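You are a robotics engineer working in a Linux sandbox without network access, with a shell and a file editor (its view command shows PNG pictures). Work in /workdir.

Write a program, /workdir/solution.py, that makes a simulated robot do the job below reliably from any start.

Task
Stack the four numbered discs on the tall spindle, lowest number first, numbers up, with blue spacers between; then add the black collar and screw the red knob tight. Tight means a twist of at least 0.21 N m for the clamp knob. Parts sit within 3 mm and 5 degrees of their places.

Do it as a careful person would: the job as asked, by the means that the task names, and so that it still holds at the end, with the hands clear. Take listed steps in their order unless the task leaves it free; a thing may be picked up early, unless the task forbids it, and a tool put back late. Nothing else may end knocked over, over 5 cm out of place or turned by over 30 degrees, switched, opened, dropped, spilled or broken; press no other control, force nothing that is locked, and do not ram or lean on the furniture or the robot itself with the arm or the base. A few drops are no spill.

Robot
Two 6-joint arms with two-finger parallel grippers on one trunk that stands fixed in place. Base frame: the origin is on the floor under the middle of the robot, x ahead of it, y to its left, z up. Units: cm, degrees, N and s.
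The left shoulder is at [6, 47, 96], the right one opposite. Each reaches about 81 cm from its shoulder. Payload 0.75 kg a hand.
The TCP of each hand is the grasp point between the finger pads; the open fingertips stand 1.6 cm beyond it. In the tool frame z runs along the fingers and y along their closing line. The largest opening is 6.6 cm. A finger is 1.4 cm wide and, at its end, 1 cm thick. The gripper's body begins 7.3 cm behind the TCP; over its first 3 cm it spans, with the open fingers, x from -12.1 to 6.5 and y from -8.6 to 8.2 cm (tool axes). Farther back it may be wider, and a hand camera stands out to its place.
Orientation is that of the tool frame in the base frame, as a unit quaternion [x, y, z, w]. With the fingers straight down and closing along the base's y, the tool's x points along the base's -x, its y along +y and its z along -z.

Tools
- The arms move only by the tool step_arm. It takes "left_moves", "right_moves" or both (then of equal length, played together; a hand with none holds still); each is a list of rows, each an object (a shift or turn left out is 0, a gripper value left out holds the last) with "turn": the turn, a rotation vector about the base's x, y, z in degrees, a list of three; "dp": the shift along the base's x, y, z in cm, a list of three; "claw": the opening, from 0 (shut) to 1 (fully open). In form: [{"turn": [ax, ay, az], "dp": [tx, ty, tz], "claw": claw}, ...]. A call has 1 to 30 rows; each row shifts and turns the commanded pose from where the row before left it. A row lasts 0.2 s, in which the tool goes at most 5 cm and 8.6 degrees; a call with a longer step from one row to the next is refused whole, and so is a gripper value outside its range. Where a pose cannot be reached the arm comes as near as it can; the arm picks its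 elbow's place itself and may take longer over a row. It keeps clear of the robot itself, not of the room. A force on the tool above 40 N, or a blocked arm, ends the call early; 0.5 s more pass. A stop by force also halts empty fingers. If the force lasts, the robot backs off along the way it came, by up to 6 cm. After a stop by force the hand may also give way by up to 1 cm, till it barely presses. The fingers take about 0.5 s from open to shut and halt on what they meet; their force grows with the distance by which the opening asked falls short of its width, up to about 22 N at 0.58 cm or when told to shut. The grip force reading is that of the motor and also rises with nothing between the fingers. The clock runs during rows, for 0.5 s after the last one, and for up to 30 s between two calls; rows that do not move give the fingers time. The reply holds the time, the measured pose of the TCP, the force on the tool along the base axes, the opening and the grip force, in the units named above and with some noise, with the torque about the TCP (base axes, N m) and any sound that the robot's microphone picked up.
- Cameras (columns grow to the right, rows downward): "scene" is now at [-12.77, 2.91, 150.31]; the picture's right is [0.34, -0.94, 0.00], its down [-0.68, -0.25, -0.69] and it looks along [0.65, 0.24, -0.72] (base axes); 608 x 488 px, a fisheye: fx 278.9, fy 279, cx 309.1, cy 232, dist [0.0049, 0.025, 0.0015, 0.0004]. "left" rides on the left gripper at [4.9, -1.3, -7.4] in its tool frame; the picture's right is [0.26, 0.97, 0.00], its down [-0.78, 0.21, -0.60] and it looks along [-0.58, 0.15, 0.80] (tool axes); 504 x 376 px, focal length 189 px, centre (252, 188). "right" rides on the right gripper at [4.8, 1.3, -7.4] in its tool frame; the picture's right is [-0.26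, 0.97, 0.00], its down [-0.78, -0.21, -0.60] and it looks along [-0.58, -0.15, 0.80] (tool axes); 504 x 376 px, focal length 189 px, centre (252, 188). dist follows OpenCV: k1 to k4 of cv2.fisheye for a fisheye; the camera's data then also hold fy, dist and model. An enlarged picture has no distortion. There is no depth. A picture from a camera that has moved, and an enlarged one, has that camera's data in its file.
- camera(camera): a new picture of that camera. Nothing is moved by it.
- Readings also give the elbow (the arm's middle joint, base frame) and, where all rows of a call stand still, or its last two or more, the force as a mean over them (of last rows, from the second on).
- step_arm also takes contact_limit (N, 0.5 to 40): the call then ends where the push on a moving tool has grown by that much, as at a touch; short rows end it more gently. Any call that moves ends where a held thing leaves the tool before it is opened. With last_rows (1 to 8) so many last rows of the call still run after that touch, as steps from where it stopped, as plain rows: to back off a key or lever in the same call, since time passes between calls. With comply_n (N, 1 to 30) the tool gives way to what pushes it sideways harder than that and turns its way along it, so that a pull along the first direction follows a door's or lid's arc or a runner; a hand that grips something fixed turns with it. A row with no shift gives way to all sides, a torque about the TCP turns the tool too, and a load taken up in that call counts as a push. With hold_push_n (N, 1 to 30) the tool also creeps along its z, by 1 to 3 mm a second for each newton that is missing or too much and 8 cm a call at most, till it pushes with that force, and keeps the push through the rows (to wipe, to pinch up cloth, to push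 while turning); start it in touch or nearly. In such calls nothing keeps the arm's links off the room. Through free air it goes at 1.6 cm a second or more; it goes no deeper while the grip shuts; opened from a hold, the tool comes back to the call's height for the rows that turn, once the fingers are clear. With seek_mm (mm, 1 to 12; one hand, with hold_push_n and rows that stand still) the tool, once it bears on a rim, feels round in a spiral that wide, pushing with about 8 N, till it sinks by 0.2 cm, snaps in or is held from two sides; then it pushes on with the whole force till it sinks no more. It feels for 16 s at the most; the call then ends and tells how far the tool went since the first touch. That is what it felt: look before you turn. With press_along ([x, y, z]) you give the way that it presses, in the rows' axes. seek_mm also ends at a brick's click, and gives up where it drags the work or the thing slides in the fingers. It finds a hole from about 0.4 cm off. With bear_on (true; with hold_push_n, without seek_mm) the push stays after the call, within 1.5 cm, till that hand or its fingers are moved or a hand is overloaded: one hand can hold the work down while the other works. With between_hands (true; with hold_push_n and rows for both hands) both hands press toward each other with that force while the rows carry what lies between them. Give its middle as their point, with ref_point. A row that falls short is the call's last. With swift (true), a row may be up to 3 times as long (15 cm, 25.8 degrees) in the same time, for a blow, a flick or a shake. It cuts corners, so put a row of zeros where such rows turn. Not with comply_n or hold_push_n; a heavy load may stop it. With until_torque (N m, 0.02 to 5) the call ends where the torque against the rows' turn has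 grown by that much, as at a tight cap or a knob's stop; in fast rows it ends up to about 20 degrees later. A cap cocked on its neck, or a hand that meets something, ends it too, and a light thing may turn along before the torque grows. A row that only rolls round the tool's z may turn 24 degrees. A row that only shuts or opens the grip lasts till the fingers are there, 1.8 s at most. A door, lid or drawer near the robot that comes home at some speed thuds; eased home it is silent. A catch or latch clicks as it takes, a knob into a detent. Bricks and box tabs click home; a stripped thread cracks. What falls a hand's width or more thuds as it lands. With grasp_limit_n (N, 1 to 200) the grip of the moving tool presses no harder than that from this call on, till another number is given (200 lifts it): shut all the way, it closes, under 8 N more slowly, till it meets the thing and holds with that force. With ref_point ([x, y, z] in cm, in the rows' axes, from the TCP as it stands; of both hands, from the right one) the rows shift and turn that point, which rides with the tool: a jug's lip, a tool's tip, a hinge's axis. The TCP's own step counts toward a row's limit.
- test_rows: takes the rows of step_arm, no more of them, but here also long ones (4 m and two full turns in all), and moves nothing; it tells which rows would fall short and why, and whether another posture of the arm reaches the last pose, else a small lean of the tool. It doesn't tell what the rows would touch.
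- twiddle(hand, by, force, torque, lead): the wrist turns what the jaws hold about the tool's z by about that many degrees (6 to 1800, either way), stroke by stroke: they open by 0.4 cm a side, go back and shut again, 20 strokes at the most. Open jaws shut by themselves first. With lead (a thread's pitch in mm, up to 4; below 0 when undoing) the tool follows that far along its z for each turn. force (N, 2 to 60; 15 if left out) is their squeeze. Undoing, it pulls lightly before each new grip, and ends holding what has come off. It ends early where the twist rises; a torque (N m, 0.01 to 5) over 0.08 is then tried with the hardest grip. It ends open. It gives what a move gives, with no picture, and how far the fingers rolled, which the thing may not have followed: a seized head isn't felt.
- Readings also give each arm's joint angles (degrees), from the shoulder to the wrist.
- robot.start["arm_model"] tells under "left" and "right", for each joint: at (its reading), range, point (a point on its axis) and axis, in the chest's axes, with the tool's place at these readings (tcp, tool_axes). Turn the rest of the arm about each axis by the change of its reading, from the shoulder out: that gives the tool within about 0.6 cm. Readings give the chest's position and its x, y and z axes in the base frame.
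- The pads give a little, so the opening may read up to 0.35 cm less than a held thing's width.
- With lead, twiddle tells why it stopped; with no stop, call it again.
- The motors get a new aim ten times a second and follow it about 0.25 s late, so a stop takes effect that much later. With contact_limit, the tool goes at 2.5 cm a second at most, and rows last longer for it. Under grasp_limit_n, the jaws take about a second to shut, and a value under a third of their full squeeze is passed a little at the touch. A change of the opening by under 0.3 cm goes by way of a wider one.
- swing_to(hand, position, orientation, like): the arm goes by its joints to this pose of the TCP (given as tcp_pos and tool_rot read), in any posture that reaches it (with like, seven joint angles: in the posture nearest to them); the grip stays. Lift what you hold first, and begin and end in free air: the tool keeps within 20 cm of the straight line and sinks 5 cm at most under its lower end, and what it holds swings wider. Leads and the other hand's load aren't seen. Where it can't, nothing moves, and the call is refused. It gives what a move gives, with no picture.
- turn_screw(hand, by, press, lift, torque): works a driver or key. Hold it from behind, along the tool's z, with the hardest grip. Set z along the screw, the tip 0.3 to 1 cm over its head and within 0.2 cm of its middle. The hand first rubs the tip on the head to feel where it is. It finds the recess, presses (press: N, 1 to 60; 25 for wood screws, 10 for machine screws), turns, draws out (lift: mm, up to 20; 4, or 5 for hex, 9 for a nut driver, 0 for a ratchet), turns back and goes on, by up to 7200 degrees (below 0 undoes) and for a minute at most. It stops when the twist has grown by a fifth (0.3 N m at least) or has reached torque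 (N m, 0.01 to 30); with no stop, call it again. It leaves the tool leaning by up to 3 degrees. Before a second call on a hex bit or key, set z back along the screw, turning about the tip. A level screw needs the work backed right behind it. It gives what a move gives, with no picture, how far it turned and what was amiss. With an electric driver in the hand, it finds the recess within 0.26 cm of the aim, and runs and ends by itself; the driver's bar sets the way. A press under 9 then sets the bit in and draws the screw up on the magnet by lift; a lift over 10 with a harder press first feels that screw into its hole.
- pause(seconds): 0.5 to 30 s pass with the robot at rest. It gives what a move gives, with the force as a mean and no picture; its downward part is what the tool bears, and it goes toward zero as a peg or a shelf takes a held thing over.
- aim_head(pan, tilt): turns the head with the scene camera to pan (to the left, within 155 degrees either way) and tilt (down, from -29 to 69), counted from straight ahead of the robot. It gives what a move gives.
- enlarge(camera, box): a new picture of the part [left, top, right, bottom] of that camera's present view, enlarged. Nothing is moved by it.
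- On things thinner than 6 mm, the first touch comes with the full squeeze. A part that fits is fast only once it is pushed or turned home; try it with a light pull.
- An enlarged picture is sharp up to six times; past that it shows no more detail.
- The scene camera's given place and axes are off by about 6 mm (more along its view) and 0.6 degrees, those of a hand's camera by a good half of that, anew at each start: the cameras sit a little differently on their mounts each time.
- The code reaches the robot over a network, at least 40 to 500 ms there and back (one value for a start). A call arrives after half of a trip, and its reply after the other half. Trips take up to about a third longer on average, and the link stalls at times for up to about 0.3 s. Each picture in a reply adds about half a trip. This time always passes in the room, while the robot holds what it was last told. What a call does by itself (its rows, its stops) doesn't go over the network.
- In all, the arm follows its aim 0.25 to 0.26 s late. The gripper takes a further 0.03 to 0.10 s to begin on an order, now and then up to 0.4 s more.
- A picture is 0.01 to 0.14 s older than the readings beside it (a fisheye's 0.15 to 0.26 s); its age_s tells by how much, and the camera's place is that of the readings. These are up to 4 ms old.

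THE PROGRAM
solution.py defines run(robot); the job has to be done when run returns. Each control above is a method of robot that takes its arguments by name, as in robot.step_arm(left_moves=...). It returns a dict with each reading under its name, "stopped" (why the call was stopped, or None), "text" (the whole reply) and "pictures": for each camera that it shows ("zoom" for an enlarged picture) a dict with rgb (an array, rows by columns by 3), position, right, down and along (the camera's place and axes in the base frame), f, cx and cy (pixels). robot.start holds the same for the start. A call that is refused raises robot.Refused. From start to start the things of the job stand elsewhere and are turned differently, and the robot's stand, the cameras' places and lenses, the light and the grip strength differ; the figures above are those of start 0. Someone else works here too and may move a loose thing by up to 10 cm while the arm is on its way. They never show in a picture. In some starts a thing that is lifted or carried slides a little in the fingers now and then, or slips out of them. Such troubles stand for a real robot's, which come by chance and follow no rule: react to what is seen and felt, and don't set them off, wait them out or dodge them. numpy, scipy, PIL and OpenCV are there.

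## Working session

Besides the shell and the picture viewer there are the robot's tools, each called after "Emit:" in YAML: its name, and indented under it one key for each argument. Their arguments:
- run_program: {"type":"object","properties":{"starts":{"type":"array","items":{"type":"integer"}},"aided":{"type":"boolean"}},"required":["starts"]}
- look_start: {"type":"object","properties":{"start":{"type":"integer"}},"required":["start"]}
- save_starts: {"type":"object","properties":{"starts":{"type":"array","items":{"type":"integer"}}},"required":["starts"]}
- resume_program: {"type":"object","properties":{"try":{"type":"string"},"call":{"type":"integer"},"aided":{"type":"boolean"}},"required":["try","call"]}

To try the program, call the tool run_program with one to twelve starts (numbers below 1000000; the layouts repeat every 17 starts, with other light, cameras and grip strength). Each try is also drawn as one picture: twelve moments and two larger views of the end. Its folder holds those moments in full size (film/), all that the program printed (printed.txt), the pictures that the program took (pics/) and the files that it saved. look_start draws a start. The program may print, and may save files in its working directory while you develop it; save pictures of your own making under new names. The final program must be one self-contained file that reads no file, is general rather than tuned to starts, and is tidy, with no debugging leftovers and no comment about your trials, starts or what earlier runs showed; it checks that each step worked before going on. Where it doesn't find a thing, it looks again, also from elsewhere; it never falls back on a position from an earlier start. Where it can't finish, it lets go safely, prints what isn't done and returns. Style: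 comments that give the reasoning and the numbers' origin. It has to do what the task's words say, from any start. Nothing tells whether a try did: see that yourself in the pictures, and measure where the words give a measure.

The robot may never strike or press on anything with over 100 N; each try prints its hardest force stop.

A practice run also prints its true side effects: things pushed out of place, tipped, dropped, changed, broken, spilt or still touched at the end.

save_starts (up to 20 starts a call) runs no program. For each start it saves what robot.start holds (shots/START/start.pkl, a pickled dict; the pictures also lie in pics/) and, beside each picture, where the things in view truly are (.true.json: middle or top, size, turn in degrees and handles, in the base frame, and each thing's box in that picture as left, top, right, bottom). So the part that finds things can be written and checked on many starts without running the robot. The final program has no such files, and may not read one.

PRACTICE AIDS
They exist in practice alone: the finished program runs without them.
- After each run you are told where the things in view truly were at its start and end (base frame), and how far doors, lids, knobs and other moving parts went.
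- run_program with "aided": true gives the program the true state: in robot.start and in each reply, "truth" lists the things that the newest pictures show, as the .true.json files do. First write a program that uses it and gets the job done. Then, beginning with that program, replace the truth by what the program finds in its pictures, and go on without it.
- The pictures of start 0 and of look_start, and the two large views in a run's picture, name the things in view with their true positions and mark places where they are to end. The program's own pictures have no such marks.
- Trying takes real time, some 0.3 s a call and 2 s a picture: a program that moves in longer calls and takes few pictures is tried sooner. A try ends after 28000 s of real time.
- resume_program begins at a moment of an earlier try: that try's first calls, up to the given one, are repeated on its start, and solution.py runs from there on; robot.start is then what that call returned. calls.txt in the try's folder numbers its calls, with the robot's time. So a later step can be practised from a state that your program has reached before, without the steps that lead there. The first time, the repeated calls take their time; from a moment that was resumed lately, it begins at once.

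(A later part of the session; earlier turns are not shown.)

View /workdir/pics/m.png

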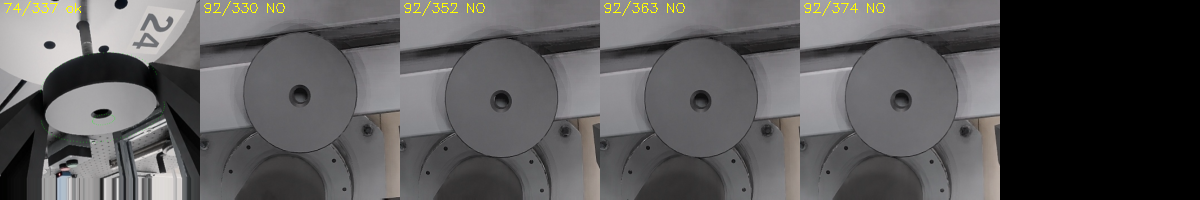

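```bash
cd /workdir && ls && wc -l src/*.py && cat build.sh
```

```text
__pycache__
an1.pkl
an1.py
an2.py
an3.pkl
an3.py
an4.pkl
an4.py
an4b.pkl
an5.py
an6.py
base_exp.py
build.sh
cal0.py
dev.py
e.py
kin.py
lib.py
loc.py
mont.py
o1.txt
o2.txt
p1.py
p10.py
p11.py
p2.py
p3.py
p4.py
p5.py
p6.py
p7.py
p8.py
p9.py
pics
proto_009.py
resume.sh
runs
shots
solution.py
src
src_proto
start0
steps.py
sub.py
summ.py
t.py
t2.out
t2.py
t3.py
tab.py
v1.py
v2.py
v3.py
  199 src/a_geom.py
  251 src/b_arm.py
  213 src/c_room.py
  253 src/d_see.py
  174 src/e_find.py
  190 src/f_plan.py
  346 src/g_job.py
   31 src/x0.py
   34 src/x3.py
   12 src/x4.py
   55 src/x5.py
    9 src/x6.py
   15 src/x7.py
   14 src/x8.py
 1796 total
#!/bin/bash
# build.sh [extra dev files]: solution.py = src/[a-h]_*.py + extras
cd /workdir; cat src/[a-h]_*.py "$@" > solution.py; python3 -m py_compile solution.py && wc -l solution.py
```

```bash
cd /workdir && cat src/a_*.py src/b_*.py
```

```text
import collections
import contextlib
import copy
import functools
import itertools

import cv2
import numpy as np
from scipy.linalg import block_diag
from scipy.optimize import least_squares
from scipy.spatial.distance import cdist
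from scipy.spatial.transform import Rotation

X, Y, Z = np.eye(3)
RANDOM = np.random.default_rng(0)


class Trouble(Exception):
    """A step did not work; the text says which."""


class Resisted(Trouble):
    """A turn was ended by the torque that it was told to stop at."""


def unit(v):
    v = np.asarray(v, float)
    return v / np.linalg.norm(v, axis=-1, keepdims=True)


def rot(degrees):
    """Matrix (or matrices) of a rotation vector."""
    return Rotation.from_rotvec(degrees, degrees=True).as_matrix()


def rotvec(R):
    return Rotation.from_matrix(R).as_rotvec(degrees=True)


def heading(degrees):
    return np.array([np.cos(np.radians(degrees)), np.sin(np.radians(degrees)), 0.0])


def frame(z, y):
    """Tool axes from the fingers' direction and the closing line."""
    z = unit(z)
    x = unit(np.cross(y, z))
    return np.column_stack([x, np.cross(z, x), z])


def segment(a, b, n):
    """Points and tangents of a straight edge."""
    return np.linspace(a, b, n), np.tile(unit(np.subtract(b, a)), (n, 1))


def circle(centre, axis, radius, n=60):
    """Points and tangents of a circular edge, anticlockwise about its axis."""
    u = unit(np.cross(axis, [0.6, 0.7, 0.1]))
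    a = np.linspace(0, 2 * np.pi, n, endpoint=False)[:, None]
    out = np.cos(a) * u + np.sin(a) * np.cross(axis, u)
    return centre + radius * out, np.cross(axis, out)


def join(*edges):
    return tuple(np.concatenate(part) for part in zip(*edges))


def sample(image, uv):
    """Picture values at any array of places; NaN outside the picture."""
    n = uv.size // 2
    places = np.zeros((n // 1024 + 1, 1024, 2), np.float32)     # remap takes no rows longer than 32767
    places.reshape(-1, 2)[:n] = np.clip(uv, -9, 9999).reshape(-1, 2)
    out = cv2.remap(image, places, None, cv2.INTER_LINEAR, borderMode=cv2.BORDER_CONSTANT, borderValue=(np.nan,) * 3)
    return out.reshape(-1, *image.shape[2:])[:n].reshape(uv.shape[:-1] + image.shape[2:])


def grid(*axes):
    return np.stack(np.meshgrid(*axes), -1).reshape(-1, len(axes))


class View:
    """A pinhole picture with its camera's pose (R: columns right, down, along)."""

    def __init__(self, picture):
        self.rgb = np.asarray(picture["rgb"])[..., :3].astype(np.float32)
        self.C = np.array(picture["position"], float)
        self.R = Rotation.from_matrix(np.column_stack([picture[k] for k in ("right", "down", "along")])).as_matrix()
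        self.f = picture["f"]
        self.centre = np.array([picture["cx"], picture["cy"]]) - 0.5    # pixel indices count from a pixel's middle
        # The logarithm makes contrast independent of exposure; the offset keeps the grain in black areas down.
        self.tone = self.whole = np.log(cv2.GaussianBlur(self.rgb.mean(2), (0, 0), 0.8) + 20)

    def but(self, **changes):
        other = copy.copy(self)
        other.__dict__.update(changes)
        return other

    def moved(self, by):
        """The same picture, its camera turned about itself (by[:3]) and shifted (by[3:])."""
        return self.but(R=rot(by[:3]) @ self.R, C=self.C + by[3:])

    def project(self, points):
        q = (points - self.C) @ self.R
        return self.centre + self.f * q[..., :2] / np.maximum(q[..., 2:], 1e-3)

    def ray(self, uv):
        d = (np.asarray(uv, float) - self.centre) / self.f
        return unit(d @ self.R[:, :2].T + self.R[:, 2])

    def hit(self, uv, level, axis=2):
        """Where the rays through uv meet the plane with that coordinate."""
        d = self.ray(uv)
        return self.C + d * ((level - self.C[axis]) / d[..., axis:axis + 1])

    def scale(self, point):
        """Pixels to a centimetre at that point."""
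        return self.f / max((point - self.C) @ self.R[:, 2], 3)

    def without(self, bodies):
        """The picture with convex bodies, each given by points on it, blanked out."""
        mask = np.zeros(self.tone.shape, np.uint8)
        for points in bodies:
            points = points[(points - self.C) @ self.R[:, 2] > 0.3]
            if len(points) > 2:
                cv2.fillConvexPoly(mask, cv2.convexHull(np.clip(self.project(points), -3e4, 3e4).astype(np.int32)), 1)
        return self.but(tone=np.where(mask, np.float32(np.nan), self.tone))

    def shows(self, points):
        return np.isfinite(sample(self.tone, self.project(points)))

    def normals(self, points, tangents):
        """Places of edge points and the unit normals there (to the tangent's right as the picture is seen)."""
        uv = self.project(points)
        t = self.project(points + 0.01 * tangents) - uv
        return uv, t[..., ::-1] * [-1, 1] / (np.linalg.norm(t, axis=-1, keepdims=True) + 1e-9)

    def contrast(self, points, tangents, width):
        """Rise in tone across edges, over that many pixels to each side."""
        uv, n = self.normals(points, tangents)
        return np.nan_to_num(sample(self.tone, uv + width * n) - sample(self.tone, uv - width * n))

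    def edges(self, points, tangents, reach, sign=0):
        """The best edge within reach (pixels) across each point: its place, its normal and whether there is one."""
        uv, n = self.normals(points, tangents)
        t = np.arange(-reach - 1.5, reach + 1.6, 0.5)
        line = uv[:, None] + t[:, None] * n[:, None]
        along = n[:, None, ::-1] * [1, -1]
        profile = sum(sample(self.tone, line + k * along) for k in (-1.5, 0, 1.5)) / 3
        slope = profile[:, 4:] - profile[:, :-4]
        sign = np.broadcast_to(sign, len(uv))[:, None]
        slope = np.where(sign == 0, np.abs(slope), slope * sign)
        peak = (slope[:, 1:-1] >= slope[:, :-2]) & (slope[:, 1:-1] > slope[:, 2:])
        slope = np.nan_to_num(slope)
        # Among clear edges the nearer one wins: strength counts by its root only.
        merit = peak * np.sqrt(np.clip(slope[:, 1:-1], 0, None)) * np.exp(-0.7 * (t[3:-3] / reach) ** 2)
        i, row = merit.argmax(1), np.arange(len(uv))
        a, b, c = slope[row, i], slope[row, i + 1], slope[row, i + 2]
        offset = t[i + 3] + 0.25 * (a - c) / np.minimum(a - 2 * b + c, -1e-9)
        found = (merit.max(1) > 0) & (b > 0.03)
        return uv + np.where(found, offset, 0)[:, None] * n, n, found


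def search(scores, spread, tries=3000):
    """Best offset by rounds of random tries, one round a scoring function; spread is the root of their covariance."""
    z = 1.2 * RANDOM.normal(size=(3 * tries, len(spread)))
    for score in scores:
        best = z[np.argsort(0.5 * (z * z).sum(1) - score(z @ spread.T))[:tries // 40]]
        # Differences between good tries are steps of the right size along the right directions.
        a, b, c = best[RANDOM.integers(len(best), size=(3, tries))]
        z = np.vstack([best, a + RANDOM.uniform(0, 0.6, (tries, 1)) * (b - c)])
    return spread @ best[0]


Fit = collections.namedtuple("Fit", "x covariance hits")


def fit_edges(model, spread, reaches, start=None, noise=0.4):
    """Fit offsets so that modelled edges fall on those in the pictures.

    model(x) lists (view, points, tangents, sign of the contrast or 0). spread is the root of the offsets' covariance.
    The covariance returned is that of the edges alone; hits counts, for each curve, the points that lie on an edge.
    """
    z = np.zeros(len(spread)) if start is None else np.linalg.solve(spread, start)
    for reach in reaches:
        seen = [view.edges(points, tangents, reach, sign) for view, points, tangents, sign in model(spread @ z)]

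        def misses(z):
            return [((curve[0].project(curve[1]) - uv) * n).sum(1)[found]
                    for curve, (uv, n, found) in zip(model(spread @ z), seen)]

        def residuals(z):
            r = np.concatenate(misses(z)) / max(noise, reach / 5)
            # Cauchy's loss, so that wrong edges lose their pull; the prior stays quadratic.
            return np.r_[z, np.sign(r) * np.sqrt(np.log1p(r * r))]

        result = least_squares(residuals, z, max_nfev=12)
        z, slopes = result.x, result.jac[len(z):]
    covariance = spread @ np.linalg.inv(slopes.T @ slopes + 1e-4 * np.eye(len(z))) @ spread.T
    return Fit(spread @ z, covariance, np.array([np.sum(np.abs(m) < 2.5 * noise) for m in misses(z)]))


# ---------------------------------------------------------------- arms

# Link lengths, the upper arm's kink and the joint ranges are those of robot.start["arm_model"]. The ranges are drawn
# in a little, and the elbow stays 9 degrees short of straight, where the arm would lose a direction.
UPPER, KINK, FORE, HAND = 30.585, 11.23, 30.0, 20.0
LOW = np.array([-170, -98, 20, -170, -100, -170])
HIGH = np.array([170, 68, 150, 170, 121, 170])
OPEN = 6.6

# What the readings do not know, with its likely size: the zero of each joint (degrees; the stated 2 to 6 lie mostly in
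# the wrist), the camera's place (cm) and turn (degrees) on the tool, and the shift (cm) and tilt (degrees) of the arm's
# base against the table. Camera poses follow this model to within FLEX (turn in degrees, place in cm).
ERRORS = np.array([1, 0.6, 0.6, 3, 2.5, 3] + [0.4] * 3 + [0.35] * 3 + [1.2, 1.0, 0.15] + [0.35] * 2)
FLEX = np.array([0.08] * 3 + [0.04] * 3)


def about(axis, degrees):
    """Rotation about a coordinate axis (quicker than rot)."""
    c, s = np.cos(np.radians(degrees)), np.sin(np.radians(degrees))
    if axis == "x":
        return np.array([[1, 0, 0], [0, c, -s], [0, s, c]])
    return np.array([[c, 0, s], [0, 1, 0], [-s, 0, c]] if axis == "y" else [[c, -s, 0], [s, c, 0], [0, 0, 1]])


class Link:
    """The robot, with its latest readings."""

    def __init__(self, robot):
        self.robot, self.last = robot, dict(robot.start)

    def call(self, name, **arguments):
        reply = getattr(self.robot, name)(**arguments)
        self.last.update(reply)
        return reply


class Arm:
    """One arm, commanded by true poses. Postures (q) are joint angles as they are read."""

    def __init__(self, link, name):
        self.link, self.name, self.side = link, name, 1 if name == "left" else -1
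        self.shoulder = np.array([6.0, 47.0 * self.side, 96.0])
        self.errors = np.zeros(len(ERRORS))
        self.doubt = np.diag(ERRORS ** 2)   # their covariance
        self.sightings = []
        self.aim = self.read()              # the commanded pose, which the robot does not report
        self.way = np.zeros(6)              # which way each joint was last driven
        self.learnt = np.zeros((2, 6))      # lag beyond the friction model, for either way
        self.held = None                    # the Thing in its fingers
        self.exit = []                      # poses that lead from where it works back into free air
        self.snags = []                     # postures in which the present step has gone wrong

    def read(self):
        last = self.link.last
        return np.array(last[self.name + "_tcp_pos"]), Rotation.from_quat(last[self.name + "_tool_rot"]).as_matrix()

    def true(self, q, errors=None):
        """TCP, tool axes and elbow as they truly lie in that posture."""
        errors = self.errors if errors is None else errors
        p, R, elbow = self.forward(q + errors[:6])
        tilt, base = self.base(errors)
        return base + tilt @ p, tilt @ R, base + tilt @ elbow

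    def base(self, errors):
        tilt = about("x", errors[15]) @ about("y", errors[16])
        return tilt, self.shoulder + errors[12:15] - tilt @ self.shoulder

    def pose(self):
        return self.true(self.joints())[:2]

    def width(self):
        return self.link.last[self.name + "_width"]

    def joints(self):
        """Joint angles, refined from the tool's pose, which is reported more finely than they are."""
        coarse = np.delete(self.link.last[self.name + "_joint angles"], 2)
        fine = [q for q in self.inverse(*self.read()) if np.abs(q - coarse).max() < 1.5]
        return fine[0] if fine else coarse

    def forward(self, q):
        """TCP, tool axes and elbow as the readings would give them."""
        m = -self.side
        base = about("z", m * q[0])
        elbow = self.shoulder + UPPER * (base @ about("y", q[1] + KINK))[:, 2]
        fore = base @ about("y", q[1] + q[2])
        R = fore @ about("z", m * q[3]) @ about("y", q[4]) @ about("z", m * q[5])
        return elbow + FORE * fore[:, 2] + HAND * R[:, 2], R, elbow

    def inverse(self, p, R):
        """Both wrist postures, elbow up, for a pose in the readings' frame."""
        m = -self.side
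        w = p - HAND * R[:, 2] - self.shoulder
        d = np.linalg.norm(w)
        if not 5 < d < UPPER + FORE:
            return []
        waist = np.degrees(np.arctan2(w[1], w[0]))
        lift = np.degrees(np.arccos(w[2] / d) - np.arccos((UPPER ** 2 + d * d - FORE ** 2) / (2 * UPPER * d))) - KINK
        bend = np.degrees(np.arccos((d * d - UPPER ** 2 - FORE ** 2) / (2 * UPPER * FORE))) + KINK
        M = (about("z", waist) @ about("y", lift + bend)).T @ R
        a, b, c = np.degrees([np.arctan2(M[1, 2], M[0, 2]), np.arccos(np.clip(M[2, 2], -1, 1)),
                              np.arctan2(M[2, 1], -M[2, 0])])
        return [(np.array([m * waist, lift, bend, m * a + k, s * b, m * c + k]) + 180) % 360 - 180
                for k, s in ((0, 1), (180, -1))]

    def postures(self, p, R, slack=0):
        """The postures within the joints' ranges for a true pose."""
        tilt, base = self.base(self.errors)
        options = [(q - self.errors[:6] + 180) % 360 - 180 for q in self.inverse((p - base) @ tilt, tilt.T @ R)]
        return [q for q in options if np.all(q > LOW - slack) and np.all(q < HIGH + slack)]

    def line(self, q, p, R, step, slack=0, before=()):
        """Postures along a straight move from q to a true pose, step cm apart; None if the arm cannot follow it."""
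        p0, R0, _ = self.true(q)
        turn = rotvec(R @ R0.T)
        n = int(np.ceil(max(np.linalg.norm(p - p0) / step, np.linalg.norm(turn) / (2.5 * step), 1)))
        path = [*before, q]
        for k in range(1, n + 1):
            options = [q for q in self.postures(p0 + (p - p0) * k / n, rot(turn * k / n) @ R0, slack)
                       if np.abs(q - path[-1]).max() < 10 + 10 * step]
            if not options:
                return None
            path.append(options[0])
        return path

    def camera(self, q, given, errors=None):
        """True place and axes of the hand's camera, from those that the readings give for it in posture q."""
        errors = self.errors if errors is None else errors
        p0, R0, _ = self.forward(q)
        p, R, _ = self.true(q, errors)
        return p + R @ (R0.T @ (given[0] - p0) + errors[6:9]), R @ rot(errors[9:12]) @ R0.T @ given[1]

    def camera_offset(self, q, given, C, R, errors):
        """Turn and shift from a camera pose to that which these errors would give."""
        place, axes = self.camera(q, given, errors)
        return np.r_[rotvec(axes @ R.T), place - C]

    def camera_spread(self, q, given):
        """Root of the covariance of the camera's pose."""
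        C, R = self.camera(q, given)
        J = np.column_stack([self.camera_offset(q, given, C, R, self.errors + 0.01 * e) / 0.01
                             for e in np.eye(len(ERRORS))])
        return np.linalg.cholesky(J @ self.doubt @ J.T + 4 * np.diag(FLEX ** 2))

    def calibrate(self, q, given, C, R, covariance):
        """Add a camera pose that was measured against the table, and fit the errors to all of them."""
        self.sightings.append((q, given, C, R, np.linalg.inv(np.linalg.cholesky(covariance + np.diag(FLEX ** 2)))))

        def residuals(errors):
            r = np.concatenate([weight @ self.camera_offset(*seen, errors) for *seen, weight in self.sightings])
            return np.r_[errors / ERRORS, 2 * np.sign(r) * np.sqrt(np.log1p(r * r / 4))]

        result = least_squares(residuals, self.errors, x_scale=ERRORS)
        self.errors, self.doubt = result.x, np.linalg.inv(result.jac.T @ result.jac)

    def lag(self, q, way):
        """Command minus angle at which each joint just moves that way (0: the middle of its dead band).

        Measured by ramping each joint to and fro. The shoulder's and elbow's friction grows with the weight they
        bear, and nearly cancels their sag on the way down.
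        """
        p, R, elbow = self.forward(q)
        reach = np.linalg.norm((p - 0.5 * HAND * R[:, 2] - self.shoulder)[:2])
        minus = np.array([-0.17, -0.45 - 0.042 * reach, -0.87, -0.15, -0.15, -0.2]) + self.learnt[0]
        plus = np.array([0.17, -0.1, 0.15, 0.2, 0.25, 0.2]) + self.learnt[1]
        return (plus + minus) / 2 + way * (plus - minus) / 2

    def learn(self, before, target):
        """Put part of what a joint missed its target by into its lag, unless it had next to nothing to do."""
        now = self.joints()
        part = 0.35 * min((now[2] - KINK) / 50, 1) ** 2     # near a straight elbow a miss is mostly scatter
        for j in range(6):
            if self.way[j] * (target[j] - before[j]) > 0.15:
                side = int(self.way[j] > 0)
                self.learnt[side, j] = np.clip(self.learnt[side, j] + part * (target[j] - now[j]), -1, 1)

    def play(self, rows, **limits):
        for k in range(0, len(rows), 30):
            self.check(self.link.call("step_arm", **{self.name + "_moves": rows[k:k + 30]}, **limits))

    def check(self, reply):
        """After a stop the command is no longer known; a swing to where the arm stands makes it so again."""
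        if reply["stopped"]:
            self.aim = self.read()
            if "force" in reply["stopped"] or "block" in reply["stopped"]:
                self.snags.append(self.joints())
            with contextlib.suppress(self.link.robot.Refused):
                self.swing_to(self.joints())
            kind = Resisted if "torque" in reply["stopped"] else Trouble
            raise kind(f"the {self.name} arm {reply['stopped']}")

    def follow(self, path, **limits):
        """Through postures that lie one row apart, each joint led by its lag."""
        rows = []
        for a, b in zip(path, path[1:]):
            # A joint with next to nothing to do rests mid-band, where the command's scatter cannot move it.
            self.way = np.sign(b - a) * (np.abs(b - a) * (len(path) - 1) > [0.02, 0.03, 0.04, 0.06, 0.06, 0.15])
            p, R, _ = self.forward(b + self.lag(b, self.way))
            shift, turn = p - self.aim[0], rotvec(R @ self.aim[1].T)
            # Where the shoulder turns about, its lag alone can come to more than a row's 5 cm.
            n = int(max(np.linalg.norm(shift) / 4.9, np.linalg.norm(turn) / 8.5)) + 1
            rows += [{"dp": (shift / n).tolist(), "turn": (turn / n).tolist()}] * n
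            self.aim = p, R
        self.play(rows, **limits)

    def glide(self, p, R, step=1.0, free=True):
        """Straight to a true pose at step cm a row. Only moves through free air tell about the joints' lag."""
        path = self.line(self.joints(), p, R, step, slack=4)
        if path is None:
            raise Trouble(f"the {self.name} arm cannot reach that far")
        self.follow(path)
        if free:
            self.learn(path[0], path[-1])

    def settle(self, p, R, within=0.1):
        """Repeat a move until the readings are there; a single one scatters by a millimetre, at full stretch by five."""
        for allowed in within + 0.1 * np.maximum(np.arange(-2, 8), 0):
            now, axes = self.pose()
            if np.linalg.norm(now - p) < min(allowed, 0.5) and np.linalg.norm(rotvec(R @ axes.T)) < 0.3 + 4 * allowed:
                return
            self.glide(p, R)
        raise Trouble(f"something holds the {self.name} hand back")

    def stir(self, p, R, radius):
        """Once round a level circle about a true pose, and back to that."""
        path = [self.joints()]
        for offset in [radius * heading(angle) for angle in range(0, 361, 30)] + [0]:
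            path = self.line(path[-1], p + offset, R, 1.0, slack=4, before=path[:-1]) or path
        self.follow(path)

    def leave(self):
        """Back into free air, as far along the way as the arm reaches."""
        while self.exit:
            (p, R), start = self.exit.pop(0), self.pose()[0]
            for share in (1, 0.7, 0.4):
                if self.line(self.joints(), start + share * (p - start), R, 1.0, slack=4):
                    self.glide(start + share * (p - start), R, free=False)
                    break

    def swing_to(self, q):
        way = np.sign(q - self.joints())
        p, R, _ = self.forward(q + self.lag(q, way))
        reply = self.link.call("swing_to", hand=self.name, position=p.tolist(),
                               orientation=Rotation.from_matrix(R).as_quat().tolist(), like=np.insert(q, 2, 0).tolist())
        self.aim, self.way = (p, R), way
        return reply

    def grip(self, *widths):
        """To an opening, or slowly through several."""
        self.play([{"claw": float(np.clip(width / OPEN, 0, 1))} for width in widths] + [{}])
```

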